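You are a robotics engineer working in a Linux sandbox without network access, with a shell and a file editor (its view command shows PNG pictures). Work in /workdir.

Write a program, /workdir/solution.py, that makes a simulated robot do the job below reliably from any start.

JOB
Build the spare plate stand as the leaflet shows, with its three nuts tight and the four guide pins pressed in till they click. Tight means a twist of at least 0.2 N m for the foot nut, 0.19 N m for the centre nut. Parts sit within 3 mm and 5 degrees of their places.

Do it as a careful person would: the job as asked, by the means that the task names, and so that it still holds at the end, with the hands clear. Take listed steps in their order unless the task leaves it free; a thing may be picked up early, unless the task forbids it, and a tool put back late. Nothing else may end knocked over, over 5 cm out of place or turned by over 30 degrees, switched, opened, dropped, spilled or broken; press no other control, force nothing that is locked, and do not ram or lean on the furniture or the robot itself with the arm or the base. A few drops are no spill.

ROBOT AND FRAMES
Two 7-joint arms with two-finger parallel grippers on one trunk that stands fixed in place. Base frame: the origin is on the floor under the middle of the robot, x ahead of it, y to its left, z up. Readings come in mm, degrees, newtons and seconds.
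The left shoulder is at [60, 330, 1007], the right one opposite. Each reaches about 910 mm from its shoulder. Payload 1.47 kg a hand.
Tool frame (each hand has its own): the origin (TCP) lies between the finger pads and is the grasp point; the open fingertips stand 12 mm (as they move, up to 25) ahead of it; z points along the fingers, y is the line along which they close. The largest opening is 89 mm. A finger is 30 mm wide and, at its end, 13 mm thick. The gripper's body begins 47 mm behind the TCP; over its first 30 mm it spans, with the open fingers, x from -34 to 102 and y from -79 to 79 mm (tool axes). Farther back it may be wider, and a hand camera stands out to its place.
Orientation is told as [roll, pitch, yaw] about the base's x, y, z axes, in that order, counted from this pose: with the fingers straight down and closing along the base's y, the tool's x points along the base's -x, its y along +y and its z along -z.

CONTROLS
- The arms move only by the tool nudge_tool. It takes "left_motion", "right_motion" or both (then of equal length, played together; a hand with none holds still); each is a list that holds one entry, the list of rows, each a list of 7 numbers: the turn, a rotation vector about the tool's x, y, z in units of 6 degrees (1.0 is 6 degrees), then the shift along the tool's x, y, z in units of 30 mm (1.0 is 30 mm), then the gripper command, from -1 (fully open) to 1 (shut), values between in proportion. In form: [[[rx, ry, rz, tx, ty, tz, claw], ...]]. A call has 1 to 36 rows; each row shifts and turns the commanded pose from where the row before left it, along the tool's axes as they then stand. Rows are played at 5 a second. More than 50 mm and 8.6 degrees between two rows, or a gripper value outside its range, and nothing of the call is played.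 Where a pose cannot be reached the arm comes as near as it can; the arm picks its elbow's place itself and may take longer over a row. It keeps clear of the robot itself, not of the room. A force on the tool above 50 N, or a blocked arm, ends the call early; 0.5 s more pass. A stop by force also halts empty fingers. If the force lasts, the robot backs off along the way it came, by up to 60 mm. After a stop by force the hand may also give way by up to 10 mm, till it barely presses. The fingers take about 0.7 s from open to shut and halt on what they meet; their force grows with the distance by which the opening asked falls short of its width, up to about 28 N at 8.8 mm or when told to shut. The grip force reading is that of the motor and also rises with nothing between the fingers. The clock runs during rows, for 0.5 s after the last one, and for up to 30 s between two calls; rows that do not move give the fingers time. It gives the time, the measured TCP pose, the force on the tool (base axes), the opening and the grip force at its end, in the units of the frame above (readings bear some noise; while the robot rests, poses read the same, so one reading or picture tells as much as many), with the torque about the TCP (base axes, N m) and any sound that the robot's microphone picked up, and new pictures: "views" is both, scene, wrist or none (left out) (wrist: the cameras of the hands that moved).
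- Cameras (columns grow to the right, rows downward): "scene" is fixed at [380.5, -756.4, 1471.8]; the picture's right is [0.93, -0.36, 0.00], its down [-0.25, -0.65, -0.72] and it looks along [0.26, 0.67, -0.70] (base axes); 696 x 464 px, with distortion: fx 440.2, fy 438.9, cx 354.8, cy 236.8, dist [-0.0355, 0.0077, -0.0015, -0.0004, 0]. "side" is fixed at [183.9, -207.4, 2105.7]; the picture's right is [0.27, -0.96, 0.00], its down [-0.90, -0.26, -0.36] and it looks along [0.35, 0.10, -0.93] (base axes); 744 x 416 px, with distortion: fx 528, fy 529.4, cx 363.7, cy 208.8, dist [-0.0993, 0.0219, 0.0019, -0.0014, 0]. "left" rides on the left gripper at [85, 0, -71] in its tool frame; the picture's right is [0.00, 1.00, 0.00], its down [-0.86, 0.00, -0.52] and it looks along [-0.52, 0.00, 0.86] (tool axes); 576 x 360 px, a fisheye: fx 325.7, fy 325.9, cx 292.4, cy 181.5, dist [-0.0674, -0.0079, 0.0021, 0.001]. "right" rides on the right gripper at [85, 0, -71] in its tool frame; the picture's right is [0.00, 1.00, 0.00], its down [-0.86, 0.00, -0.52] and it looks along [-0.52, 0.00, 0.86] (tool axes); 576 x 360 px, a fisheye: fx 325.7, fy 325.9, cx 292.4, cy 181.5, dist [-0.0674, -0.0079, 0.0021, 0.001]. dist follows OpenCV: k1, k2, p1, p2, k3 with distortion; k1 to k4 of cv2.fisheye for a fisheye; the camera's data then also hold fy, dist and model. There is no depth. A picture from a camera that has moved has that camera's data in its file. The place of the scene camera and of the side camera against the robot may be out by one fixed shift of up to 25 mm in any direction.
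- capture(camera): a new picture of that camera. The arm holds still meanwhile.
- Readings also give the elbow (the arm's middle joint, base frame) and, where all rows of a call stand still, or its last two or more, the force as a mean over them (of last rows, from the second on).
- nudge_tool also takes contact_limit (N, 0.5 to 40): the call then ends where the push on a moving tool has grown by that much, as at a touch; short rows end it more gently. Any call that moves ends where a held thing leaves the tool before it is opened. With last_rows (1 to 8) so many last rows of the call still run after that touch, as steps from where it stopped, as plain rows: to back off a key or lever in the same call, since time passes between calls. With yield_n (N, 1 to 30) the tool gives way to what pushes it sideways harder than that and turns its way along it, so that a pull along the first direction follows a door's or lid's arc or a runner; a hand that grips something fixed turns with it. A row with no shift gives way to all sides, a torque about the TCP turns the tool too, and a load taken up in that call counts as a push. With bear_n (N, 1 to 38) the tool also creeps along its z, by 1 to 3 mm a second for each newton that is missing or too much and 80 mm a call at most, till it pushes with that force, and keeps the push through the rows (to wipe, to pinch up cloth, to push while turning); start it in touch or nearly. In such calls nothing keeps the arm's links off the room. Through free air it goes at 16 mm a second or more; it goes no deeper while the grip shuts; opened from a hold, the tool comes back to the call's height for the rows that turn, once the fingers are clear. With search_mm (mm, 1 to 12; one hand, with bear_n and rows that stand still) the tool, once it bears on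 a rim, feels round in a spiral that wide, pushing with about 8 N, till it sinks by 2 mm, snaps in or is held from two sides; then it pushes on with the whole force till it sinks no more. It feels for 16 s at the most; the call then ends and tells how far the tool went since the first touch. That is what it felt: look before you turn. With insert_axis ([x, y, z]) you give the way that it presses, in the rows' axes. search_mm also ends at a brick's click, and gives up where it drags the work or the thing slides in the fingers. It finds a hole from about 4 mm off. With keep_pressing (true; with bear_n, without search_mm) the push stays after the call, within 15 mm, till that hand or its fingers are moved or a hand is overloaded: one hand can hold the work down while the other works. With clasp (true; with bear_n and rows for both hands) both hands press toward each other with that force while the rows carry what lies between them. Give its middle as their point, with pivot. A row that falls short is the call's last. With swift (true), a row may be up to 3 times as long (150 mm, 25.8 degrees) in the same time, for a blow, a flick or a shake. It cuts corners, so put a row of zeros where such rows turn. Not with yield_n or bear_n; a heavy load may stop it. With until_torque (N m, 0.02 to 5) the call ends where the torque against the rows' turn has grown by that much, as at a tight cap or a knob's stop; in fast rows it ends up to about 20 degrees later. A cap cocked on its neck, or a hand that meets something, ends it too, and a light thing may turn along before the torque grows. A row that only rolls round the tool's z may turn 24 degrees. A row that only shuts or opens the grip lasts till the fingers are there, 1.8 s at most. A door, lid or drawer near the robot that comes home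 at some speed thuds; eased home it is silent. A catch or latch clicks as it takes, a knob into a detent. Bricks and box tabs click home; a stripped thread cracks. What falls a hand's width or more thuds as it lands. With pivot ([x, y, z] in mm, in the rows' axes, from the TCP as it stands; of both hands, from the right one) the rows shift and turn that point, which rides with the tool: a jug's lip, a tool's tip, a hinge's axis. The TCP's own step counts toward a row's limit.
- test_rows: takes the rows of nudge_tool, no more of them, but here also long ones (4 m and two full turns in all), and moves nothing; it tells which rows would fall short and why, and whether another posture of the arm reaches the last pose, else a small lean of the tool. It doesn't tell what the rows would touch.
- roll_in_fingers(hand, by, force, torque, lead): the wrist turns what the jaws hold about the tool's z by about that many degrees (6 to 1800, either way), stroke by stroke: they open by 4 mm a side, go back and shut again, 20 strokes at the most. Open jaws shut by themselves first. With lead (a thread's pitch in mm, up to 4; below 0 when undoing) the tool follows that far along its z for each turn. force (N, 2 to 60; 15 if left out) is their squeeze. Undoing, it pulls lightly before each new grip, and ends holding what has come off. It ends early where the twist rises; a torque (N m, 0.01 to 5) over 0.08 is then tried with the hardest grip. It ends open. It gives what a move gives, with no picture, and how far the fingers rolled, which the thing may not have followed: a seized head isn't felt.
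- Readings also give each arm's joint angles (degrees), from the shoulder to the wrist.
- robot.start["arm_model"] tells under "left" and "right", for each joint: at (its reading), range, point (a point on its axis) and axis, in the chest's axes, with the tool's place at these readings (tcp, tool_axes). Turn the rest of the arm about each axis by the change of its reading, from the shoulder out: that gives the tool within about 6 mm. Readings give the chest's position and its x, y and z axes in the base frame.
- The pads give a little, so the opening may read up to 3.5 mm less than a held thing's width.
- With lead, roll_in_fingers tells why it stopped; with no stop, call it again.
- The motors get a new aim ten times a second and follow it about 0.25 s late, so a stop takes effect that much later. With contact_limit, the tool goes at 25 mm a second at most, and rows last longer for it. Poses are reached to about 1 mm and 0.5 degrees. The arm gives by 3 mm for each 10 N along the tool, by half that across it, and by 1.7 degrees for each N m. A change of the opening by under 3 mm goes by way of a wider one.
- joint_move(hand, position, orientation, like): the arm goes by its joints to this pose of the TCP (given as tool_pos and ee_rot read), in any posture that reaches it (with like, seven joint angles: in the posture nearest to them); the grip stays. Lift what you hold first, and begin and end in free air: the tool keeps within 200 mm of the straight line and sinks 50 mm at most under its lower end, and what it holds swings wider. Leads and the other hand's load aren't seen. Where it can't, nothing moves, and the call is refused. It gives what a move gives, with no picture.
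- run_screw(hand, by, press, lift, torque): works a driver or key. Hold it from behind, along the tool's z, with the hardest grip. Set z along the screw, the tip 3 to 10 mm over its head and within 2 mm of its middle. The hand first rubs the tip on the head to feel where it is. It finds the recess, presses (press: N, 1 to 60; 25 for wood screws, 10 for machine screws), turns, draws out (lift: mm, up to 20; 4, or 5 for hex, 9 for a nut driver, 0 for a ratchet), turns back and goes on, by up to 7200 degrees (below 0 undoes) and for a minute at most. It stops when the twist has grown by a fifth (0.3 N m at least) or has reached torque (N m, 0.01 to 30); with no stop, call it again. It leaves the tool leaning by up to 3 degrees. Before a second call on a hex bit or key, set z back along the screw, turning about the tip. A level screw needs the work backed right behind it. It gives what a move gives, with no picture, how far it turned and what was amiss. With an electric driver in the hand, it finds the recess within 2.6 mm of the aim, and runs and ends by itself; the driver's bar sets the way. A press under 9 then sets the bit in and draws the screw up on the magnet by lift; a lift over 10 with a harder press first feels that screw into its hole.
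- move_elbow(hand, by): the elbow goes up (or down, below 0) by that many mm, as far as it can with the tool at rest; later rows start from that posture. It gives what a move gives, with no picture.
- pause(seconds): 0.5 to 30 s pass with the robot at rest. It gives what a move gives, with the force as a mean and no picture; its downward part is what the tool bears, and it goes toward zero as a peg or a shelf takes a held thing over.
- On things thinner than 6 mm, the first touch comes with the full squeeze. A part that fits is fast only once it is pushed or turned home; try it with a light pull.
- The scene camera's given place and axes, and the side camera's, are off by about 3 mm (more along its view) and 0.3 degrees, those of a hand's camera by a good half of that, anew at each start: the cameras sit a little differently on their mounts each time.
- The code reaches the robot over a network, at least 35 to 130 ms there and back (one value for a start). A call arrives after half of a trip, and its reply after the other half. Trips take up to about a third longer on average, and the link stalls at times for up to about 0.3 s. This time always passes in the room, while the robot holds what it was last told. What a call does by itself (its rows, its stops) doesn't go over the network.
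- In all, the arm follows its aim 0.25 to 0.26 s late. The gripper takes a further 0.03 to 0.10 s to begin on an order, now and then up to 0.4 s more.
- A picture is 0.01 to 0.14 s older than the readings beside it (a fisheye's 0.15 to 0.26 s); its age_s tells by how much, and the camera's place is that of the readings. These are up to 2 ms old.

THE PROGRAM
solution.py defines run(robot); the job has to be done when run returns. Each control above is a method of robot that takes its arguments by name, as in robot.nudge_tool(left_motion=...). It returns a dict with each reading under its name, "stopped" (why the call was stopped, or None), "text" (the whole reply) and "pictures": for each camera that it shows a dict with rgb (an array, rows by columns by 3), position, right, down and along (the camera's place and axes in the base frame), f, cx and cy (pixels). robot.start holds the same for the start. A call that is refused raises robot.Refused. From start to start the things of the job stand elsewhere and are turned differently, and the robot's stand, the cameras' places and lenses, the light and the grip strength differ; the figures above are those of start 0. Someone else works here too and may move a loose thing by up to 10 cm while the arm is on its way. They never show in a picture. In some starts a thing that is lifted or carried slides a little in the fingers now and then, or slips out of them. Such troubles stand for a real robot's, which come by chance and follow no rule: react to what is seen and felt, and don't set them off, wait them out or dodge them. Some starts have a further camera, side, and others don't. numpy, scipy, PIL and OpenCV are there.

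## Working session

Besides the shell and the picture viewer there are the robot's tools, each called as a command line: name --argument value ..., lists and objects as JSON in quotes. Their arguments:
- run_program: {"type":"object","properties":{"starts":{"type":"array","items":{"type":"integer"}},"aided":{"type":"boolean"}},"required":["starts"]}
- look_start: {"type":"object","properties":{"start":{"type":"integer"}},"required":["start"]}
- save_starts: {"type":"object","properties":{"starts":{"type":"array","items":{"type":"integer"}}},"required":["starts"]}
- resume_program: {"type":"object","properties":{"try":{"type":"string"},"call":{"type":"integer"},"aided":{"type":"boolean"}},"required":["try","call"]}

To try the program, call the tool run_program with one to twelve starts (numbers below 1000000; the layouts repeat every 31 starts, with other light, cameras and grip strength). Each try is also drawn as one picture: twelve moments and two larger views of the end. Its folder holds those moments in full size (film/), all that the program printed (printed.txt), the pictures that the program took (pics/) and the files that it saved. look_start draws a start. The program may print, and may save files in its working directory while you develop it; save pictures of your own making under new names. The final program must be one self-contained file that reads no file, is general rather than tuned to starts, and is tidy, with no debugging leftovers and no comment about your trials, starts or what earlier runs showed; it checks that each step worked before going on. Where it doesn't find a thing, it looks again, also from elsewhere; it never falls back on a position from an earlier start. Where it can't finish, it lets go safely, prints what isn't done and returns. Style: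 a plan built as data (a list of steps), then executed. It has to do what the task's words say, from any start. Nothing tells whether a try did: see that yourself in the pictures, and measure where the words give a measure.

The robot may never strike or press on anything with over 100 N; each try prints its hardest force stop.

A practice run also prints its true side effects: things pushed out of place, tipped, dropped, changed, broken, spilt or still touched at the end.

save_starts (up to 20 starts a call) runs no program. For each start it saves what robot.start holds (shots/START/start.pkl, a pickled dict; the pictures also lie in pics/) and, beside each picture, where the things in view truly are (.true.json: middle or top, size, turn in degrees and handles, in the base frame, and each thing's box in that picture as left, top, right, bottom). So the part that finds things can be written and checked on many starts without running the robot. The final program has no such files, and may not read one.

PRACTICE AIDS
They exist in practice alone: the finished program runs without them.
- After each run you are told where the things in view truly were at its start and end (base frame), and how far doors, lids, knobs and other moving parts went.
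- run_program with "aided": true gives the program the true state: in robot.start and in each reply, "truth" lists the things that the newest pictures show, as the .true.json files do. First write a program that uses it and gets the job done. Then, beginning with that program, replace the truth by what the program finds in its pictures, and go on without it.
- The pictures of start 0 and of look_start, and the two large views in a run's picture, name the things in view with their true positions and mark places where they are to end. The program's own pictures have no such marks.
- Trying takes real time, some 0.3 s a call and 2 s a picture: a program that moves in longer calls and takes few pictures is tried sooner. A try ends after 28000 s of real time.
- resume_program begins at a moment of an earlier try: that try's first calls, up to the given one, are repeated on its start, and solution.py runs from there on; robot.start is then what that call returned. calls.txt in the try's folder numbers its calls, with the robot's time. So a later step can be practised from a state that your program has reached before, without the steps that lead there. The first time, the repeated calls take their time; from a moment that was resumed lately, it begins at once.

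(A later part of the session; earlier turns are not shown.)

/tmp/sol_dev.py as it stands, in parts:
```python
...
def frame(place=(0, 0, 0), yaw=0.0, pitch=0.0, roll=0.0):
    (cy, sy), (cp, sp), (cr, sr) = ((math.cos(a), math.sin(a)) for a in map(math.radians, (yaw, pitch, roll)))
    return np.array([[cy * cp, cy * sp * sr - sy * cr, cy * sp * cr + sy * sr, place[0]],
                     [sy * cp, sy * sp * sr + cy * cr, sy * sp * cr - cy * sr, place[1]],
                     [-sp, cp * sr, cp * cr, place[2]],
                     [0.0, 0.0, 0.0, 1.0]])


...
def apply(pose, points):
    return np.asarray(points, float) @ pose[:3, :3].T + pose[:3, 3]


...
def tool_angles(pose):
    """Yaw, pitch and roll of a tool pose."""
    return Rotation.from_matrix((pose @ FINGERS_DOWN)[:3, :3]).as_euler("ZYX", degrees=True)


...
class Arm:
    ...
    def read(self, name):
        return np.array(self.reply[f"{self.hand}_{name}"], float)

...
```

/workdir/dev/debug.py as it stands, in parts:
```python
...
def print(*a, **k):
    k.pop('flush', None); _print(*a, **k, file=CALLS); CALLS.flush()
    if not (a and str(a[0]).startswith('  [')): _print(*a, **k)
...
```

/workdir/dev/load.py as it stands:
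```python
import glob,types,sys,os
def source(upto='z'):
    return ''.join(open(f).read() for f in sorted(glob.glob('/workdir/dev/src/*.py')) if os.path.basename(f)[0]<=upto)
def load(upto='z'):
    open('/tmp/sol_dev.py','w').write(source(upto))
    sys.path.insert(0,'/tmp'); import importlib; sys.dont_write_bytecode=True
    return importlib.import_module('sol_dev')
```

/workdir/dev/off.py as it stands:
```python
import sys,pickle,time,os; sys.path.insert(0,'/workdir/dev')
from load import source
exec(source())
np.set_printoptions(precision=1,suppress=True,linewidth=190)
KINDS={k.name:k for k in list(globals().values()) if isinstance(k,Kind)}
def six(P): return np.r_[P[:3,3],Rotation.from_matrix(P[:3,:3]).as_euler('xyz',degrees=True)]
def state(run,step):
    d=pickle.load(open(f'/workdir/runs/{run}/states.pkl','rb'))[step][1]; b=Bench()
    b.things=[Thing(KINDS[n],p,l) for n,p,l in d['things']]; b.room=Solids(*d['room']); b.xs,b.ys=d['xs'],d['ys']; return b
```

```bash
cd /workdir; awk '$1>=92 && $1<=112 || ($1 ~ /^\[(9[2-9]|10[0-9])/)' runs/019_start47/trace.txt | cut -c1-260; cat dev/slips.py
```

```text
  [92 191] load column [ 578.53 -124.95  782.99   -0.07   -0.06   89.9 ] change [-8.34  0.18  0.73 -0.27  4.45 -0.28] sup 0.8 mid [ 578.45 -125.01  850.99] ([579.0, -125.0, 850.0], -90.0, 0)
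93 192.9 nudge l1  [580.1, -123.7, 890.7] [0.1, 5.7, 90.2] F[-1.0, -0.3, 3.3] T[-0.08, 0.02, -0.02] w42.9 13.7  
94 193.6 nudge l1  [580.2, -123.5, 890.8] [0.2, 5.7, 90.2] F[-1.1, -1.4, 2.9] T[-0.17, -0.12, 0.01] w42.9 28.3  
95 194.4 nudge l1  [580.2, -123.5, 890.8] [0.1, 5.7, 90.2] F[-2.2, -0.6, 5.7] T[-0.04, -0.05, 0.05] w42.9 28.0  
  [95 194] error [ 0.36 -0.24 27.39]
96 195.5 nudge l1 {'contact_limit': 8} [580.4, -122.9, 890.8] [0.4, 5.5, 90.2] F[-1.0, 0.3, -1.1] T[-0.13, -0.05, -0.06] w42.9 27.2 STOP row 1 (left): contact; the commanded pose now lies on the row's line, as far along as the tool got 
  [96 196] height 27.39
97 196.2 nudge l1  [579.6, -122.9, 892.3] [0.3, 5.5, 90.2] F[1.2, -1.3, -5.5] T[-0.2, -0.21, -0.06] w42.9 28.1  
98 197.3 pause l {'seconds': 0.5} [579.9, -123.2, 893.0] [0.4, 5.4, 90.2] F[0.6, -0.4, -4.5] T[-0.07, -0.06, -0.04] w42.9 27.6  
  [99 197] load column [ 578.9  -115.44  770.8     0.46   -4.69   89.96] change [ -0.02   0.21 -11.07   0.06  -0.09  -0.17] sup 0.39 mid [ 579.44 -121.    838.57] ([579.0, -124.0, 823.0], -90.0, 0)
100 198.9 nudge l1  [579.7, -121.6, 901.4] [-0.1, 9.7, 90.2] F[-0.9, 2.2, 6.6] T[-0.04, 0.08, -0.27] w42.9 3.7  
101 200.2 nudge l1  [579.8, -122.1, 901.4] [-0.2, 10.1, 90.2] F[1.6, 1.0, 2.8] T[0.29, 0.03, -0.01] w42.9 28.0  
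102 200.9 nudge l1  [579.5, -122.5, 901.4] [-0.1, 10.2, 89.9] F[2.1, 0.0, 3.8] T[0.13, -0.07, 0.02] w42.9 27.3  
  [102 201] error [ 0.11 -0.59 25.97]
103 202.0 nudge l1 {'contact_limit': 8} [579.4, -122.5, 901.4] [-0.1, 10.4, 90.0] F[0.9, 2.9, 1.7] T[-0.16, 0.06, 0.02] w42.9 27.9 STOP row 1 (left): contact; the commanded pose now lies on the row's line, as far along as the tool got 
  [103 202] height 25.98
104 202.8 nudge l1  [578.7, -122.4, 902.0] [-0.2, 10.0, 90.1] F[2.9, 0.3, -4.9] T[-0.06, -0.29, 0.08] w42.9 27.4  
105 203.8 pause l {'seconds': 0.5} [578.9, -122.8, 903.8] [-0.1, 10.0, 90.1] F[1.9, 0.1, -4.7] T[0.06, -0.16, 0.02] w42.9 27.6  
  [106 204] load column [ 579.32 -123.82  776.83   -0.11   -0.08   90.04] change [  0.13  -0.23 -15.57  -0.02  -0.08  -0.08] sup 0.51 mid [ 579.19 -123.92  844.83] ([579.0, -125.0, 823.0], -90.0, 0)
107 205.2 nudge l1  [579.8, -122.9, 904.2] [0.3, 10.0, 90.0] F[0.3, 0.3, -5.1] T[0.0, 0.04, 0.01] w42.9 27.7  
108 206.0 nudge l1  [580.2, -123.2, 904.9] [0.2, 10.0, 89.7] F[-1.8, 1.5, -5.3] T[0.08, 0.03, -0.01] w42.9 27.8  
109 206.8 nudge l1  [580.2, -122.8, 906.6] [-0.1, 10.2, 90.1] F[-1.4, 0.9, -5.0] T[0.14, 0.07, -0.02] w42.9 27.5  
  [109 207] error [ 1.16  0.13 26.64]
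110 208.1 nudge l1 {'contact_limit': 8} [580.9, -122.5, 901.6] [0.1, 10.3, 90.1] F[-1.3, 1.5, -1.4] T[-0.04, 0.11, 0.02] w42.9 28.0 STOP row 1 (left): contact; the commanded pose now lies on the row's line, as far along as the tool got 
111 208.8 nudge l1  [580.0, -123.2, 907.6] [0.0, 10.1, 90.1] F[-0.5, 0.1, -4.5] T[0.02, -0.02, 0.0] w42.9 28.1  
112 209.9 pause l {'seconds': 0.5} [579.9, -123.2, 907.8] [0.0, 10.1, 90.1] F[-0.6, 1.0, -4.0] T[0.05, 0.02, -0.02] w42.9 27.9  
import sys,glob
exec(open('/workdir/dev/off.py').read())
N={'column':'stand column','slide':'stand slide','carrier':'nest carrier','rail':'nest rail','foot nut':'foot nut','centre nut':'centre nut','guide pin':'guide pin'}
for run in sys.argv[1:]:
    try: L=pickle.load(open(run+'/views.pkl','rb'))
    except Exception: continue
    ref=None
    for e in L:
        ld=[t for t in e['things'] if t[3]]
        if not ld or not e['truth']: ref=None; continue
        k=KINDS[ld[0][0]]; tr=[t for t in e['truth'] if t['name']==N[k.name]]
        if not tr: continue
        t=min(tr,key=lambda t:norm(t['centre']-e['pose'][:3,3])); rel=apply(inv(e['pose']),t['centre']); yaw=wrap(t['yaw']-tool_angles(e['pose'])[0])
        if e['by']=='take' or ref is None: ref=(rel,yaw,t['tilt']); continue
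        d=rel-ref[0]
        if norm(d)>1.9 or abs(wrap(yaw-ref[1]))>2.5:
            print(run.split('/')[-1],e['call'],k.name,'tool',d,'world',e['pose'][:3,:3]@d,'lean %.0f'%tool_angles(e['pose'])[1],'yaw %.0f'%wrap(yaw-ref[1]),'tilt',ref[2],t['tilt']); ref=(rel,yaw,t['tilt'])
```

```bash
cd /workdir; for r in 014_start11 014_start16; do echo $r; awk '($1>=54 && $1<=80) || /STEP/ || ($1 ~ /^\[([56][0-9]|7[0-9])$/)' runs/$r/trace.txt | cut -c1-230 | head -50; done
```

```text
014_start11
STEP 0 call 0 t 0 real 0 find the base
STEP 1 call 6 t 9 real 25 find the parts
STEP 2 call 46 t 75 real 136 set the column on the base
  [50 102] fit approach fit column [683.26 255.67 740.     0.     0.    92.36] change [-0.43  0.05  0.    0.    0.    0.1 ] sup 0.86
54 108.4 nudge l1  [682.8, 255.7, 848.4] [-0.4, 0.0, 92.0] F[-0.7, 0.3, 0.6] T[0.01, 0.0, -0.01] w53.9 0.0  
55 110.0 nudge l1  [683.2, 255.7, 848.6] [-0.4, 0.0, 92.1] F[0.7, -0.8, -0.3] T[0.01, 0.04, 0.01] w43.2 25.0  
56 111.1 pause l {'seconds': 0.5} [683.2, 255.7, 848.6] [-0.4, 0.0, 92.1] F[1.0, 0.4, 0.2] T[-0.06, 0.03, -0.02] w43.2 25.0  
  [57 111] load column [683.35 256.07 739.71  -0.13  -0.23  91.89] change [-0.36  0.6   0.15 -0.27 -0.23  0.21] sup 0.94 mid [683.2  255.79 807.71] ([683.0, 257.0, 808.0], -88.0, 0)
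58 112.8 nudge l3  [682.4, 254.6, 872.9] [-0.5, 0.0, 92.0] F[-0.5, -1.1, -4.7] T[0.03, -0.01, -0.03] w43.2 25.1  
59 116.5 nudge l15  [481.6, 25.6, 905.6] [0.0, 0.6, 90.3] F[0.5, -0.9, -4.0] T[-0.03, -0.01, -0.01] w43.2 25.0  
60 117.5 pause l {'seconds': 0.5} [481.5, 26.0, 905.1] [0.1, 0.6, 90.3] F[-0.5, -1.5, -4.5] T[0.0, -0.01, 0.02] w43.2 24.4  
  [61 118] load column [480.75  25.08 796.31   0.39   0.45  90.13] change [ 0.14 -0.04 -0.09 -0.02  0.08 -0.05] sup 0.9 mid [481.22  25.62 864.3 ] ([481.0, 27.0, 865.0], -89.0, 1)
62 118.8 nudge l1  [479.3, 23.6, 891.5] [-0.4, 0.0, 89.9] F[0.0, 0.5, -5.4] T[-0.01, 0.02, 0.02] w43.2 24.6  
63 119.9 pause l {'seconds': 0.5} [479.2, 23.4, 891.8] [-0.4, 0.0, 89.8] F[0.1, 0.5, -4.3] T[0.04, 0.0, 0.04] w43.2 24.7  
  [64 120] load column [479.52  23.37 783.26  -0.04   0.11  89.76] change [ 0.25 -0.13 -0.25 -0.07  0.26 -0.13] sup 0.91 mid [479.48  23.5  851.26] ([479.0, 24.0, 851.0], -90.0, 0)
65 121.3 nudge l1  [479.5, 25.4, 887.4] [-0.4, 0.0, 89.9] F[0.1, -0.2, -4.2] T[-0.01, -0.02, -0.02] w43.2 24.6  
66 122.1 nudge l1  [479.7, 24.4, 886.8] [-0.4, 0.0, 89.8] F[-0.2, 0.3, -5.4] T[0.0, -0.03, 0.05] w43.2 24.7  
  [66 122] error [ 0.02 -0.41 25.26]
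67 123.1 nudge l1 {'contact_limit': 8} [479.8, 24.4, 875.2] [-0.4, -0.2, 89.8] F[0.3, -1.8, -5.1] T[-0.1, -0.03, -0.03] w43.2 24.5  
  [67 123] height 13.66
68 124.3 nudge l2 {'contact_limit': 10} [479.7, 24.7, 861.7] [-0.5, -0.3, 89.9] F[-0.7, 0.5, 3.0] T[0.03, -0.01, -0.03] w42.7 24.6  
  [68 124] height 0.16
69 126.2 nudge l1  [479.8, 24.7, 861.9] [-0.4, -0.3, 89.9] F[-0.7, 0.2, 0.5] T[0.01, 0.0, 0.03] w53.8 0.0  
70 127.4 nudge l3  [477.6, 25.4, 901.9] [-0.5, -0.3, 89.9] F[-0.1, -0.5, -0.2] T[-0.02, -0.01, -0.02] w53.8 0.0  
71 128.4 pause l {'seconds': 0.5} [477.5, 24.9, 901.8] [-0.4, -0.3, 89.9] F[-0.1, 0.0, 0.6] T[-0.01, 0.0, 0.0] w53.8 0.1  
  [72 128] fit carry_out set_in column [479.6   25.26 752.87  -0.     0.    89.79] change [-0.4   0.48 -0.13 -0.   -0.   -0.05] sup 0.94
STEP 3 call 72 t 128 real 186 put on a foot nut
  [72 128] plan fit left foot nut [526.46 248.16 740.     0.     0.     0.  ] lean -18.0 cost 4.57 goal [480.22 102.78 759.  ] cpu 0.45
73 133.1 nudge l17  [534.1, 248.2, 886.4] [0.6, -18.0, 165.2] F[-0.2, -0.1, -6.5] T[-0.01, -0.04, 0.02] w42.5 9.6 stopped in row 17 (left hand): the held thing left the tool; the commanded pose is now the measured one 
74 134.1 nudge l2  [534.5, 248.6, 920.1] [0.6, -17.6, 165.1] F[0.4, -0.3, -5.5] T[0.01, -0.06, 0.01] w42.5 10.3  
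STEP 3 call 74 t 134 real 191 put on a foot nut
  [74 134] plan fit left foot nut [526.46 248.16 740.     0.     0.     0.  ] lean -18.0 cost 4.57 goal [480.22 102.78 759.  ] cpu 0.49
75 135.9 nudge l4  [540.1, 242.9, 850.4] [-0.3, -15.8, 164.9] F[2.4, -2.3, 26.0] T[-0.14, -0.33, 0.01] w44.4 12.1  
76 137.0 pause l {'seconds': 0.5} [540.2, 243.1, 850.3] [-0.2, -15.8, 164.8] F[1.6, -2.0, 25.6] T[-0.16, -0.25, -0.01] w44.1 11.4  
78 141.2 nudge l13  [461.5, 154.9, 1018.4] [-0.5, 28.7, 179.8] F[-0.5, -0.7, -0.1] T[0.04, 0.01, 0.0] w89.0 0.1  
79 142.3 pause l {'seconds': 0.5} [461.6, 154.8, 1018.3] [-0.6, 28.6, 179.8] F[-0.4, 0.9, 0.2] T[0.03, 0.02, 0.01] w89.0 0.0  
STEP 3 call 94 t 179 real 245 put on a foot nut
014_start16
STEP 0 call 0 t 0 real 0 find the base
STEP 1 call 6 t 10 real 25 find the parts
STEP 2 call 46 t 80 real 137 set the column on the base
  [50 104] fit approach fit column [674.83 236.99 740.     0.     0.   177.33] change [-0.41 -0.11  0.    0.    0.    0.05] sup 0.93
54 110.7 nudge l1  [673.9, 236.4, 850.3] [-0.1, 10.3, 177.4] F[-0.2, 1.0, 1.4] T[0.01, -0.06, 0.1] w43.0 27.5  
55 111.8 pause l {'seconds': 0.5} [673.8, 236.3, 850.3] [-0.1, 10.2, 177.4] F[0.9, 0.3, -0.6] T[-0.1, -0.27, -0.09] w43.0 28.2  
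  [56 112] load column [674.48 235.96 740.71   0.02  -0.2  177.36] change [-0.45  0.5  -1.49 -0.12 -0.4   0.04] sup 0.91 mid [674.72 235.97 808.71] ([675.0, 236.0, 808.0], -3.0, 0)
57 113.6 nudge l3  [674.7, 238.3, 875.4] [0.0, 10.2, 177.5] F[0.5, -0.5, -5.1] T[0.0, 0.01, -0.02] w43.0 27.8  
58 117.9 nudge l18  [576.3, -123.8, 906.5] [-0.1, 10.5, 89.9] F[-0.7, -0.2, -3.7] T[0.03, -0.01, 0.02] w43.0 28.0  
59 119.0 pause l {'seconds': 0.5} [576.1, -123.6, 906.0] [-0.1, 10.4, 89.9] F[0.8, -0.4, -5.0] T[0.02, 0.0, 0.02] w43.0 27.9  
  [60 119] load column [ 575.76 -124.92  796.49   -0.02    0.05   89.49] change [ 0.25  0.03 -0.03 -0.03  0.05  0.37] sup 0.89 mid [ 575.74 -124.86  864.49] ([576.0, -125.0, 864.0], -90.0, 0)
61 120.4 nudge l1  [579.3, -124.2, 893.4] [0.0, 10.4, 89.9] F[0.2, -0.3, -4.7] T[0.03, 0.04, 0.0] w43.0 27.6  
62 121.5 pause l {'seconds': 0.5} [579.5, -123.8, 892.9] [0.1, 10.3, 89.9] F[-0.1, -0.3, -5.7] T[-0.02, 0.0, 0.0] w43.0 28.1  
  [63 122] load column [ 579.15 -124.95  783.15    0.14   -0.08   89.8 ] change [-0.03 -0.37  0.23  0.1  -0.03 -0.33] sup 0.87 mid [ 579.32 -125.04  851.15] ([580.0, -125.0, 850.0], -90.0, 0)
64 123.0 nudge l1  [581.2, -123.2, 886.4] [0.1, 10.3, 89.9] F[0.1, -0.1, -4.7] T[0.05, 0.03, 0.0] w43.0 27.8  
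65 123.8 nudge l1  [579.5, -123.2, 888.1] [0.0, 10.3, 90.4] F[0.0, 0.7, -4.2] T[0.02, 0.0, -0.01] w43.0 27.6  
  [65 124] error [-0.21  0.3  25.35]
66 124.9 nudge l1 {'contact_limit': 8} [579.8, -122.9, 876.1] [0.0, 10.4, 89.9] F[-0.1, -0.1, -4.3] T[0.0, 0.01, -0.02] w43.0 27.7  
  [66 125] height 13.35
67 126.2 nudge l2 {'contact_limit': 10} [580.1, -124.4, 863.4] [-0.1, 10.5, 89.9] F[0.7, -0.1, 1.8] T[0.22, 0.04, 0.12] w43.0 28.0  
  [67 126] height 0.65
68 128.1 nudge l1  [580.1, -124.5, 863.6] [0.0, 10.5, 89.9] F[-0.4, -1.2, 0.7] T[-0.01, 0.0, 0.01] w53.4 0.0  
69 129.3 nudge l3  [578.6, -123.9, 901.1] [0.0, 10.6, 89.9] F[0.3, 0.6, -0.6] T[-0.04, -0.02, -0.01] w53.4 0.1  
70 130.4 pause l {'seconds': 0.5} [578.6, -124.1, 901.4] [0.0, 10.5, 89.9] F[-0.2, -0.4, -0.6] T[0.03, 0.0, 0.01] w53.4 0.1  
  [71 130] fit carry_out set_in column [ 579.74 -125.5   753.02    0.     -0.01   89.77] change [ 0.18 -0.85  0.02  0.01  0.   -0.14] sup 0.91
STEP 3 call 71 t 130 real 186 put on a foot nut
  [71 130] plan fit left foot nut [634.29 108.1  740.     0.     0.     0.  ] lean -18.0 cost 4.87 goal [579.69 -46.65 759.  ] cpu 0.58
72 137.6 nudge l27  [639.0, 110.0, 852.1] [0.4, -17.4, -119.8] F[-0.6, 0.2, -2.7] T[0.15, 0.01, -0.01] w44.0 13.9 stopped in row 27 (left hand): the held thing left the tool; the commanded pose is now the measured one 
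73 138.6 nudge l2  [641.1, 108.9, 883.8] [0.5, -17.9, -120.0] F[0.9, 0.6, -5.2] T[0.0, -0.02, 0.0] w43.2 11.6  
STEP 3 call 73 t 139 real 193 put on a foot nut
  [73 139] plan fit left foot nut [634.29 108.1  740.     0.     0.     0.  ] lean -18.0 cost 4.87 goal [579.69 -46.65 759.  ] cpu 0.73
74 140.6 nudge l3  [641.2, 113.2, 852.9] [0.7, -17.4, -120.0] F[-0.2, 4.9, 22.9] T[0.19, 0.32, 0.02] w44.2 15.4  
75 141.7 pause l {'seconds': 0.5} [641.0, 113.3, 852.7] [0.9, -17.5, -120.2] F[0.1, 4.3, 22.5] T[0.21, 0.36, -0.07] w44.2 14.6  
  [76 142] fit approach fit foot nut [634.62 108.9  740.     0.     0.     0.  ] change [0.33 0.8  0.   0.   0.   0.  ] sup 0.06
77 146.1 nudge l17  [599.4, 212.4, 1014.4] [-0.3, 30.1, 179.8] F[-0.1, 0.3, 0.6] T[0.04, 0.02, -0.02] w88.9 0.1  
78 147.2 pause l {'seconds': 0.5} [599.5, 212.1, 1013.9] [-0.3, 30.0, 179.9] F[0.4, -0.4, 0.3] T[-0.01, -0.02, 0.0] w88.9 0.1  
80 150.4 nudge l6  [711.1, 95.0, 1038.9] [0.1, 31.1, 180.0] F[0.7, 0.0, 0.2] T[-0.02, 0.05, 0.0] w88.9 0.1  
STEP 3 call 93 t 186 real 248 put on a foot nut
```

```bash
cd /workdir; for r in runs/0{12,14,15,16,17,18,19}*; do echo $r; awk '/^[0-9]/ && match($0,/ w[0-9.]+ [0-9.]+/) {split(substr($0,RSTART+2,RLENGTH-2),a," "); if (a[1]>5 && a[1]<60 && a[2]>2 && a[2]<22 && $0 !~ /until_torque/) print}' $r/trace.txt | cut -c1-170 | head -12; done
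```

```text
runs/012_start1
runs/012_start11
runs/012_start2
runs/014_start11
73 133.1 nudge l17  [534.1, 248.2, 886.4] [0.6, -18.0, 165.2] F[-0.2, -0.1, -6.5] T[-0.01, -0.04, 0.02] w42.5 9.6 stopped in row 17 (left hand): the held thing left the t
74 134.1 nudge l2  [534.5, 248.6, 920.1] [0.6, -17.6, 165.1] F[0.4, -0.3, -5.5] T[0.01, -0.06, 0.01] w42.5 10.3  
75 135.9 nudge l4  [540.1, 242.9, 850.4] [-0.3, -15.8, 164.9] F[2.4, -2.3, 26.0] T[-0.14, -0.33, 0.01] w44.4 12.1  
76 137.0 pause l {'seconds': 0.5} [540.2, 243.1, 850.3] [-0.2, -15.8, 164.8] F[1.6, -2.0, 25.6] T[-0.16, -0.25, -0.01] w44.1 11.4  
runs/014_start14
runs/014_start15
runs/014_start16
72 137.6 nudge l27  [639.0, 110.0, 852.1] [0.4, -17.4, -119.8] F[-0.6, 0.2, -2.7] T[0.15, 0.01, -0.01] w44.0 13.9 stopped in row 27 (left hand): the held thing left the t
73 138.6 nudge l2  [641.1, 108.9, 883.8] [0.5, -17.9, -120.0] F[0.9, 0.6, -5.2] T[0.0, -0.02, 0.0] w43.2 11.6  
74 140.6 nudge l3  [641.2, 113.2, 852.9] [0.7, -17.4, -120.0] F[-0.2, 4.9, 22.9] T[0.19, 0.32, 0.02] w44.2 15.4  
75 141.7 pause l {'seconds': 0.5} [641.0, 113.3, 852.7] [0.9, -17.5, -120.2] F[0.1, 4.3, 22.5] T[0.21, 0.36, -0.07] w44.2 14.6  
runs/015_start14
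runs/016_start14
runs/017_start11
runs/017_start14
runs/017_start16
runs/018_start14
runs/019_start45
54 114.6 nudge l1  [732.9, 86.5, 851.6] [0.4, 10.2, 175.9] F[-0.2, 0.4, 3.2] T[0.12, 0.16, -0.14] w42.9 21.9  
57 117.6 nudge l3  [733.3, 86.1, 876.2] [0.2, 10.3, 175.9] F[0.5, 0.2, -5.4] T[0.02, 0.04, -0.01] w42.9 21.7  
58 122.0 nudge l15  [530.3, -73.4, 907.6] [0.3, 10.3, 90.1] F[0.5, -0.1, -3.9] T[-0.04, 0.0, -0.03] w42.9 21.5  
59 123.1 pause l {'seconds': 0.5} [530.1, -73.4, 907.5] [0.3, 10.3, 90.1] F[1.0, -0.2, -5.2] T[0.01, -0.02, -0.04] w42.9 21.8  
61 124.5 nudge l1  [529.3, -74.3, 894.6] [0.2, 10.3, 89.6] F[-0.7, -0.1, -4.9] T[0.04, 0.01, 0.02] w42.9 21.8  
64 127.3 nudge l1  [532.6, -74.1, 889.6] [0.3, 10.2, 90.1] F[-0.1, -0.1, -4.9] T[0.03, 0.01, -0.05] w42.9 21.6  
65 128.3 nudge l1  [533.6, -73.8, 889.3] [-0.2, 10.0, 89.5] F[-0.2, -0.3, -5.8] T[-0.01, -0.02, 0.0] w42.9 21.8  
67 130.3 nudge l1 {'contact_limit': 5} [532.3, -74.1, 884.1] [0.4, 10.3, 89.9] F[-1.1, -2.1, -4.4] T[-0.12, 0.06, 0.01] w42.9 21.9 STOP row 1 (left): contact; the command
68 139.9 nudge l2 {'bear_n': 10, 'search_mm': 4, 'insert_axis': [-0.1788, -0.0069, 0.9839]} [527.0, -72.6, 865.6] [-1.2, 11.0, 89.8] F[0.6, -1.2, -2.8] T[0.05, -0.07, 0.0
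70 142.3 nudge l5 {'yield_n': 3} [526.6, -72.5, 894.9] [-1.1, 11.1, 89.9] F[-0.5, 0.4, -5.7] T[0.02, 0.01, -0.01] w42.9 21.7  
71 144.1 nudge l1  [529.9, -74.6, 894.5] [0.2, 10.5, 89.6] F[-0.2, -0.4, -5.2] T[0.02, 0.01, 0.02] w42.9 21.3  
72 145.2 pause l {'seconds': 0.5} [529.8, -74.6, 894.5] [0.2, 10.5, 89.6] F[-0.7, 1.1, -4.7] T[-0.02, 0.01, 0.0] w42.9 21.8  
runs/019_start47
93 192.9 nudge l1  [580.1, -123.7, 890.7] [0.1, 5.7, 90.2] F[-1.0, -0.3, 3.3] T[-0.08, 0.02, -0.02] w42.9 13.7  
100 198.9 nudge l1  [579.7, -121.6, 901.4] [-0.1, 9.7, 90.2] F[-0.9, 2.2, 6.6] T[-0.04, 0.08, -0.27] w42.9 3.7  
```

```bash
cd /workdir; cat dev/vv.py; cat dev/off.py; python - <<'E'
import pickle
L=pickle.load(open('runs/019_start45/views.pkl','rb'))
print([(e['call'],e['by']) for e in L if 150<e['call']<200])
E
```

```text
UPTO='g'; exec(open('/workdir/dev/vt.py').read().split('def fingers')[0])
exec('names='+open('/workdir/dev/vt.py').read().split('\nnames=')[1])
KINDS={k.name:k for k in list(globals().values()) if isinstance(k,Kind)}
def logs(run):
    L=pickle.load(open(f'/workdir/runs/{run}/views.pkl','rb'))
    return {e['call']:e for e in L}
def view_of(e):
    pic=dict(e['pic'],rgb=cv2.imdecode(e['pic']['rgb'],1))
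    return View(pic,fingers(e['width']).grown(1.5).at(e['pose']),e['mount'],e.get('offset',0))
def others_of(e,kind,P):
    return union(KINDS[n].solids.at(p) for n,p,l,ld in e['things'] if not (n==kind.name and norm(p[:3,3]-P[:3,3])<12) and not ld)
def six(P): return np.r_[P[:3,3],Rotation.from_matrix(P[:3,:3]).as_euler('xyz',degrees=True)]
if __name__=='__main__' and len(sys.argv)>2:
    L=logs(sys.argv[1]); ims=[]
    for c in sys.argv[2:]:
        e=L[int(c)]; v=view_of(e)
        full=cv2.imdecode(e['pic']['rgb'],1)[...,::-1]; full=cv2.copyMakeBorder(cv2.resize(full,(420,262)),0,158,0,0,0); cv2.putText(full,c+' '+e['by'],(5,290),0,.6,(255,255,255)); ims.append(full)
        for n,p0,P,s,who in e.get('fits',[])[:3]:
            im=overlay(v,KINDS[n],P,420,others_of(e,KINDS[n],P)); cv2.putText(im,f'{c} {who} {s:.2f}',(5,18),0,.6,(0,255,255)); ims.append(im)
    sheet(ims,4)
import sys,pickle,time,os; sys.path.insert(0,'/workdir/dev')
from load import source
exec(source())
np.set_printoptions(precision=1,suppress=True,linewidth=190)
KINDS={k.name:k for k in list(globals().values()) if isinstance(k,Kind)}
def six(P): return np.r_[P[:3,3],Rotation.from_matrix(P[:3,:3]).as_euler('xyz',degrees=True)]
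def state(run,step):
    d=pickle.load(open(f'/workdir/runs/{run}/states.pkl','rb'))[step][1]; b=Bench()
    b.things=[Thing(KINDS[n],p,l) for n,p,l in d['things']]; b.room=Solids(*d['room']); b.xs,b.ys=d['xs'],d['ys']; return b
[(155, 'set_in'), (159, 'approach'), (165, 'take'), (169, 'take_aim'), (172, 'take_aim'), (182, 'take_aim'), (190, 'take_aim'), (198, 'take_aim')]
```

```bash
cd /workdir; export OMP_NUM_THREADS=1; python dev/vv.py 019_start45 159 165 172 198; cat dev/vt.py | head -60
```

```text
import sys; sys.path.insert(0,'/workdir/dev')
from load import load; load(globals().get('UPTO','c'))
from sol_dev import *
import pickle,time
np.set_printoptions(precision=2,suppress=True,linewidth=170)
def fingers(w): return union(block((-16,16),(s*w/2,s*(w/2+15)),(-25,15))+block((-16,16),(s*w/2,s*(w/2+32)),(-50,-15)) for s in(1,-1))
names={'stand base':BASE,'stand column':COLUMN,'stand slide':SLIDE,'nest carrier':CARRIER,'nest rail':RAIL,'foot nut':FOOT_NUT,'centre nut':CENTRE_NUT,'guide pin':PIN,'parts holder':HOLDER,'wooden rest':REST,'leaflet':LEAFLET}
def tpose(t): return frame(t['centre'][:2]+[t['foot_top_z'][0]],t['yaw'])
def overlay(v,kind,P,size=420,others=None,dots=True):
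    px=v.project(apply(P,kind.skin)); lo,hi=px.min(0)-8,px.max(0)+8; c=(lo+hi)/2; sc=min(size/(hi-lo).max(),10)
    M=np.array([[sc,0,size/2-sc*c[0]],[0,sc,size/2-sc*c[1]]])
    im=cv2.warpAffine(np.clip((v.image**2-4),0,255).astype(np.uint8)[...,::-1],M,(size,size),flags=cv2.INTER_CUBIC).copy()
    pts,_=outline(kind,P,v,others or Solids())
    if dots:
      for p in v.project(apply(P,pts)): cv2.circle(im,tuple(np.round((M@np.r_[p,1])*16).astype(int)),14,(255,0,255) if kind not in(PIN,) else (255,255,0),-1,cv2.LINE_AA,4)
    return im
def sheet(ims,cols,f='/tmp/a.png'):
    ims=list(ims)
    while len(ims)%cols: ims.append(ims[0]*0)
    cv2.imwrite(f,np.vstack([np.hstack(ims[i:i+cols]) for i in range(0,len(ims),cols)]))
def loadrun(run):
    out,tr=pickle.load(open(f'/workdir/runs/{run}/data.pkl','rb'))
    V=[(o[0],o[1],View(o[2],fingers(o[4]).at(o[3]),np.eye(4))) for o in out]
    B=tpose([t for t in tr if t['name']=='stand base'][0])
    for h in HANDS:
        m,P,sup=calibrate(B,[v for t,hh,v in V if hh==h and t=='cal'],Solids())
        for t,hh,v in V:
            if hh==h: v.mount=m
    return V,tr,P
```

View /tmp/a.png

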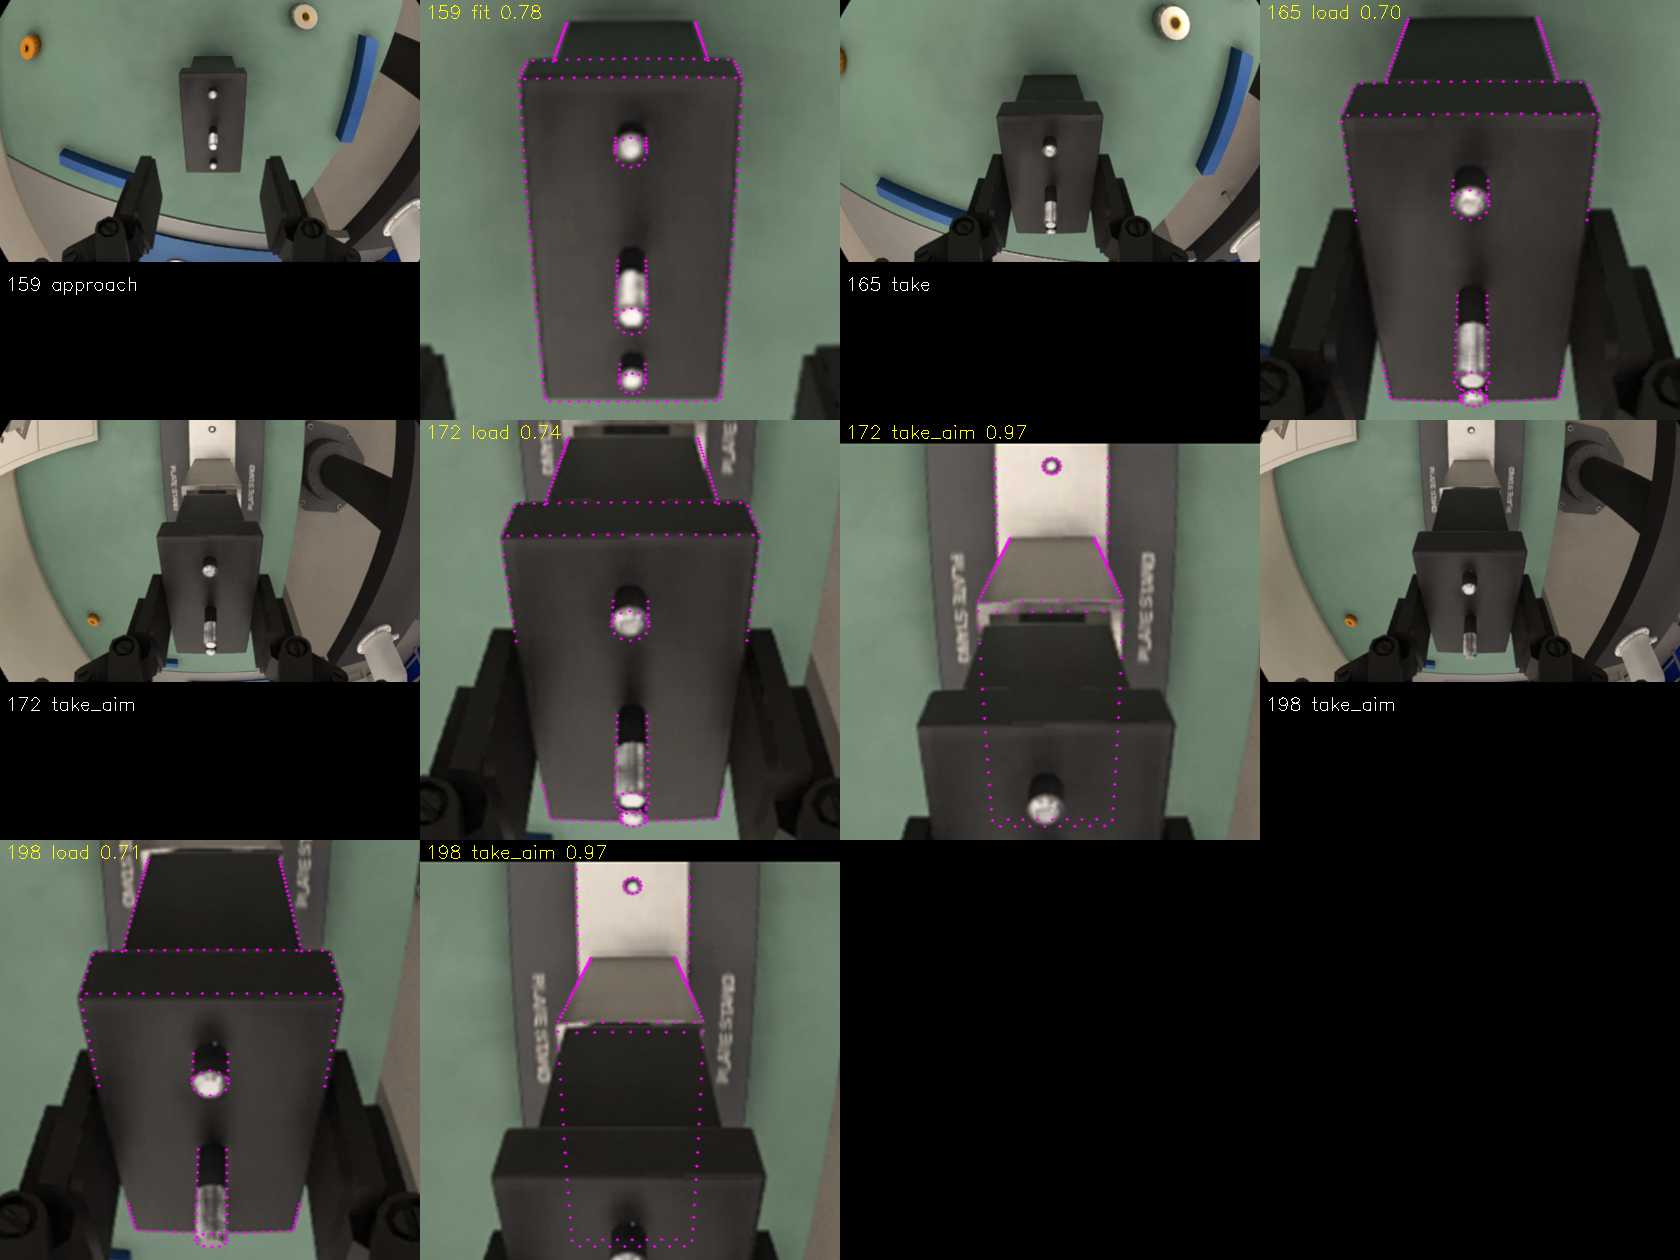

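```bash
cd /workdir; export OMP_NUM_THREADS=1; cat > dev/bias.py <<'E'
import sys,glob,collections
exec(open('/workdir/dev/off.py').read())
N={'column':'stand column','slide':'stand slide','carrier':'nest carrier','rail':'nest rail','foot nut':'foot nut','centre nut':'centre nut','guide pin':'guide pin','base':'stand base'}
R=collections.defaultdict(list)
for run in sys.argv[1:]:
    try: L=pickle.load(open(run+'/views.pkl','rb'))
    except Exception: continue
    for e in L:
        if not e['truth']: continue
        for n,p0,P,s,who in e.get('fits',[]):
            k=KINDS[n]; tr=[t for t in e['truth'] if t['name']==N.get(n)]
            if not tr or s<0.6: continue
            mid=apply(P,(0,0,k.height/2)); t=min(tr,key=lambda t:norm(t['centre']-mid))
            if t['tilt']>1: continue
            d=frame(yaw=-tool_angles(e['pose'])[0])[:3,:3]@(mid-t['centre'])
            if norm(d)<8: R[n,who,e['by']].append(d)
for k in sorted(R):
    a=np.array(R[k]); print(k,len(a),'mean',a.mean(0),'sd',a.std(0),'max',np.abs(a).max(0))
E
python dev/bias.py runs/01[4-9]*; python - <<'E'
import pickle
L=pickle.load(open('/workdir/runs/019_start45/views.pkl','rb'))
for t in [e for e in L if e['call']==159][0]['truth']: print(t)
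E
```

```text
('carrier', 'fit', 'approach') 3 mean [ 0.1  0.1 -1.1] sd [0.6 0.3 0.3] max [0.8 0.3 1.4]
('carrier', 'load', 'take') 3 mean [-0.  -0.3 -0.4] sd [0.5 0.3 0.4] max [0.8 0.7 0.9]
('carrier', 'load', 'take_aim') 5 mean [ 0.3  0.1 -0.9] sd [0.4 0.1 0.2] max [0.9 0.3 1.2]
('carrier', 'set_in', 'set_in') 2 mean [-0.1  0.  -0.6] sd [0.4 0.7 0.1] max [0.4 0.7 0.7]
('carrier', 'take_aim', 'take_aim') 12 mean [ 0.2 -0.2 -0.8] sd [0.6 0.4 0.1] max [1.1 0.7 0.9]
('centre nut', 'fit', 'approach') 2 mean [-0.7  0.   0.5] sd [0.3 0.3 0. ] max [1.  0.3 0.5]
('centre nut', 'load', 'take') 2 mean [-0.5 -0.1 -0.9] sd [0.4 0.1 0.5] max [0.9 0.2 1.4]
('centre nut', 'load', 'take_aim') 4 mean [ 0.1  0.  -1.7] sd [0.2 0.3 0.6] max [0.3 0.4 2.5]
('centre nut', 'set_in', 'set_in') 2 mean [ 0.6  0.2 -1.5] sd [0.2 0.3 0. ] max [0.8 0.5 1.5]
('column', 'fit', 'approach') 9 mean [-0.4  0.5  0. ] sd [0.6 0.4 0. ] max [1.3 1.  0. ]
('column', 'load', 'take') 9 mean [-0.2  0.2  0.6] sd [0.6 0.3 0.5] max [1.2 0.8 1.2]
('column', 'load', 'take_aim') 22 mean [-0.3  0.   0.3] sd [0.6 0.3 0.6] max [1.4 0.7 1.5]
('column', 'set_in', 'set_in') 8 mean [-0.3  0.  -0. ] sd [0.5 0.4 0. ] max [1.  0.8 0.1]
('column', 'take_aim', 'take_aim') 20 mean [0.  0.1 0. ] sd [0.4 0.3 0.1] max [0.8 0.6 0.1]
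('foot nut', 'fit', 'approach') 6 mean [0.  0.2 0. ] sd [0.6 0.1 0. ] max [0.9 0.3 0. ]
('foot nut', 'load', 'take') 5 mean [-0.   0.3 -0.1] sd [0.7 0.3 0.5] max [1.1 0.6 0.8]
('foot nut', 'load', 'take_aim') 16 mean [ 0.3  0.4 -0.1] sd [0.8 0.3 0.5] max [1.8 0.9 1.2]
('foot nut', 'set_in', 'set_in') 3 mean [-0.7  0.4 -0.1] sd [0.3 0.1 0.1] max [1.  0.6 0.1]
('guide pin', 'fit', 'approach') 4 mean [ 0.2 -0.2  0.5] sd [0.4 0.3 0. ] max [0.6 0.5 0.5]
('guide pin', 'load', 'take') 4 mean [ 1.1 -0.5 -1.9] sd [0.6 0.6 1.2] max [1.9 1.  3.4]
('guide pin', 'load', 'take_aim') 6 mean [ 1.9 -0.2 -3.2] sd [0.8 0.3 1.5] max [3.2 0.6 5.7]
('guide pin', 'set_in', 'set_in') 2 mean [ 1.2 -0.3 -2.8] sd [0.5 0.  0. ] max [1.6 0.4 2.9]
('rail', 'fit', 'approach') 3 mean [-0.1  0.2  0. ] sd [0.6 0.4 0. ] max [0.7 0.5 0. ]
('rail', 'load', 'take') 2 mean [0.1 0.  0.2] sd [0.3 0.  0. ] max [0.4 0.1 0.2]
('rail', 'load', 'take_aim') 2 mean [ 1.2  0.1 -1. ] sd [0.  0.1 0. ] max [1.2 0.2 1.1]
('rail', 'set_in', 'set_in') 2 mean [ 0.6  0.  -1.2] sd [0.5 0.4 0. ] max [1.2 0.5 1.2]
('slide', 'fit', 'approach') 4 mean [1.1 0.2 0.5] sd [0.7 0.5 0. ] max [1.9 0.9 0.5]
('slide', 'load', 'take') 4 mean [ 2.4 -0.1 -2.4] sd [0.6 0.2 1.1] max [3.1 0.2 4. ]
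('slide', 'load', 'take_aim') 10 mean [ 1.7 -0.1 -1.3] sd [0.6 0.3 0.5] max [2.8 0.6 2.1]
('slide', 'set_in', 'set_in') 3 mean [0.5 0.2 0.5] sd [0.7 0.2 0. ] max [1.3 0.5 0.5]
('slide', 'take_aim', 'take_aim') 2 mean [ 0.4 -0.3  0.5] sd [0.  0.1 0. ] max [0.5 0.4 0.5]
{'name': 'stand column', 'centre': [530.0, -75.0, 821.0], 'size': [190.0, 56.0, 136.0], 'yaw': -90.0, 'tilt': 0, 'foot_top_z': [753.0, 889.0]}
{'name': 'stand slide', 'centre': [574.0, 202.0, 785.0], 'size': [81.0, 43.0, 91.0], 'yaw': 108.0, 'tilt': 0, 'foot_top_z': [740.0, 831.0]}
{'name': 'nest carrier', 'centre': [495.0, -324.0, 760.0], 'size': [154.0, 120.0, 17.0], 'yaw': -85.0, 'tilt': 0, 'foot_top_z': [752.0, 769.0]}
{'name': 'nest rail', 'centre': [431.0, 143.0, 748.0], 'size': [122.0, 18.0, 16.0], 'yaw': 106.0, 'tilt': 0, 'foot_top_z': [740.0, 756.0]}
{'name': 'nest rail', 'centre': [678.0, 340.0, 748.0], 'size': [122.0, 18.0, 16.0], 'yaw': -2.0, 'tilt': 0, 'foot_top_z': [740.0, 756.0]}
{'name': 'foot nut', 'centre': [529.0, 3.0, 773.0], 'size': [28.0, 28.0, 16.0], 'yaw': 58.0, 'tilt': 0, 'foot_top_z': [765.0, 781.0]}
{'name': 'foot nut', 'centre': [791.0, 197.0, 748.0], 'size': [28.0, 28.0, 16.0], 'yaw': -79.0, 'tilt': 0, 'foot_top_z': [740.0, 756.0]}
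{'name': 'centre nut', 'centre': [523.0, 102.0, 746.0], 'size': [26.0, 26.0, 13.0], 'yaw': -154.0, 'tilt': 0, 'foot_top_z': [740.0, 753.0]}
{'name': 'guide pin', 'centre': [456.0, -539.0, 759.0], 'size': [14.0, 14.0, 39.0], 'yaw': -127.0, 'tilt': 0, 'foot_top_z': [740.0, 779.0]}
{'name': 'guide pin', 'centre': [608.0, -468.0, 759.0], 'size': [14.0, 14.0, 39.0], 'yaw': 89.0, 'tilt': 0, 'foot_top_z': [740.0, 779.0]}
{'name': 'guide pin', 'centre': [439.0, -199.0, 759.0], 'size': [14.0, 14.0, 39.0], 'yaw': 62.0, 'tilt': 0, 'foot_top_z': [740.0, 779.0]}
{'name': 'guide pin', 'centre': [612.0, -378.0, 759.0], 'size': [14.0, 14.0, 39.0], 'yaw': -98.0, 'tilt': 0, 'foot_top_z': [740.0, 779.0]}
{'name': 'stand base', 'centre': [530.0, -75.0, 757.0], 'size': [230.0, 130.0, 34.0], 'yaw': -90.0, 'tilt': 0, 'foot_top_z': [740.0, 774.0]}
{'name': 'parts holder', 'centre': [530.0, -480.0, 748.0], 'size': [84.0, 84.0, 17.0], 'yaw': -90.0, 'tilt': 0, 'foot_top_z': [740.0, 757.0]}
{'name': 'wooden rest', 'centre': [495.0, -324.0, 746.0], 'size': [122.0, 76.0, 12.0], 'yaw': -85.0, 'tilt': 0, 'foot_top_z': [740.0, 752.0]}
{'name': 'tin lid', 'centre': [430.0, 538.0, 757.0], 'size': [182.0, 354.0, 34.0], 'yaw': -90.0, 'tilt': 0, 'foot_top_z': [740.0, 774.0]}
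```

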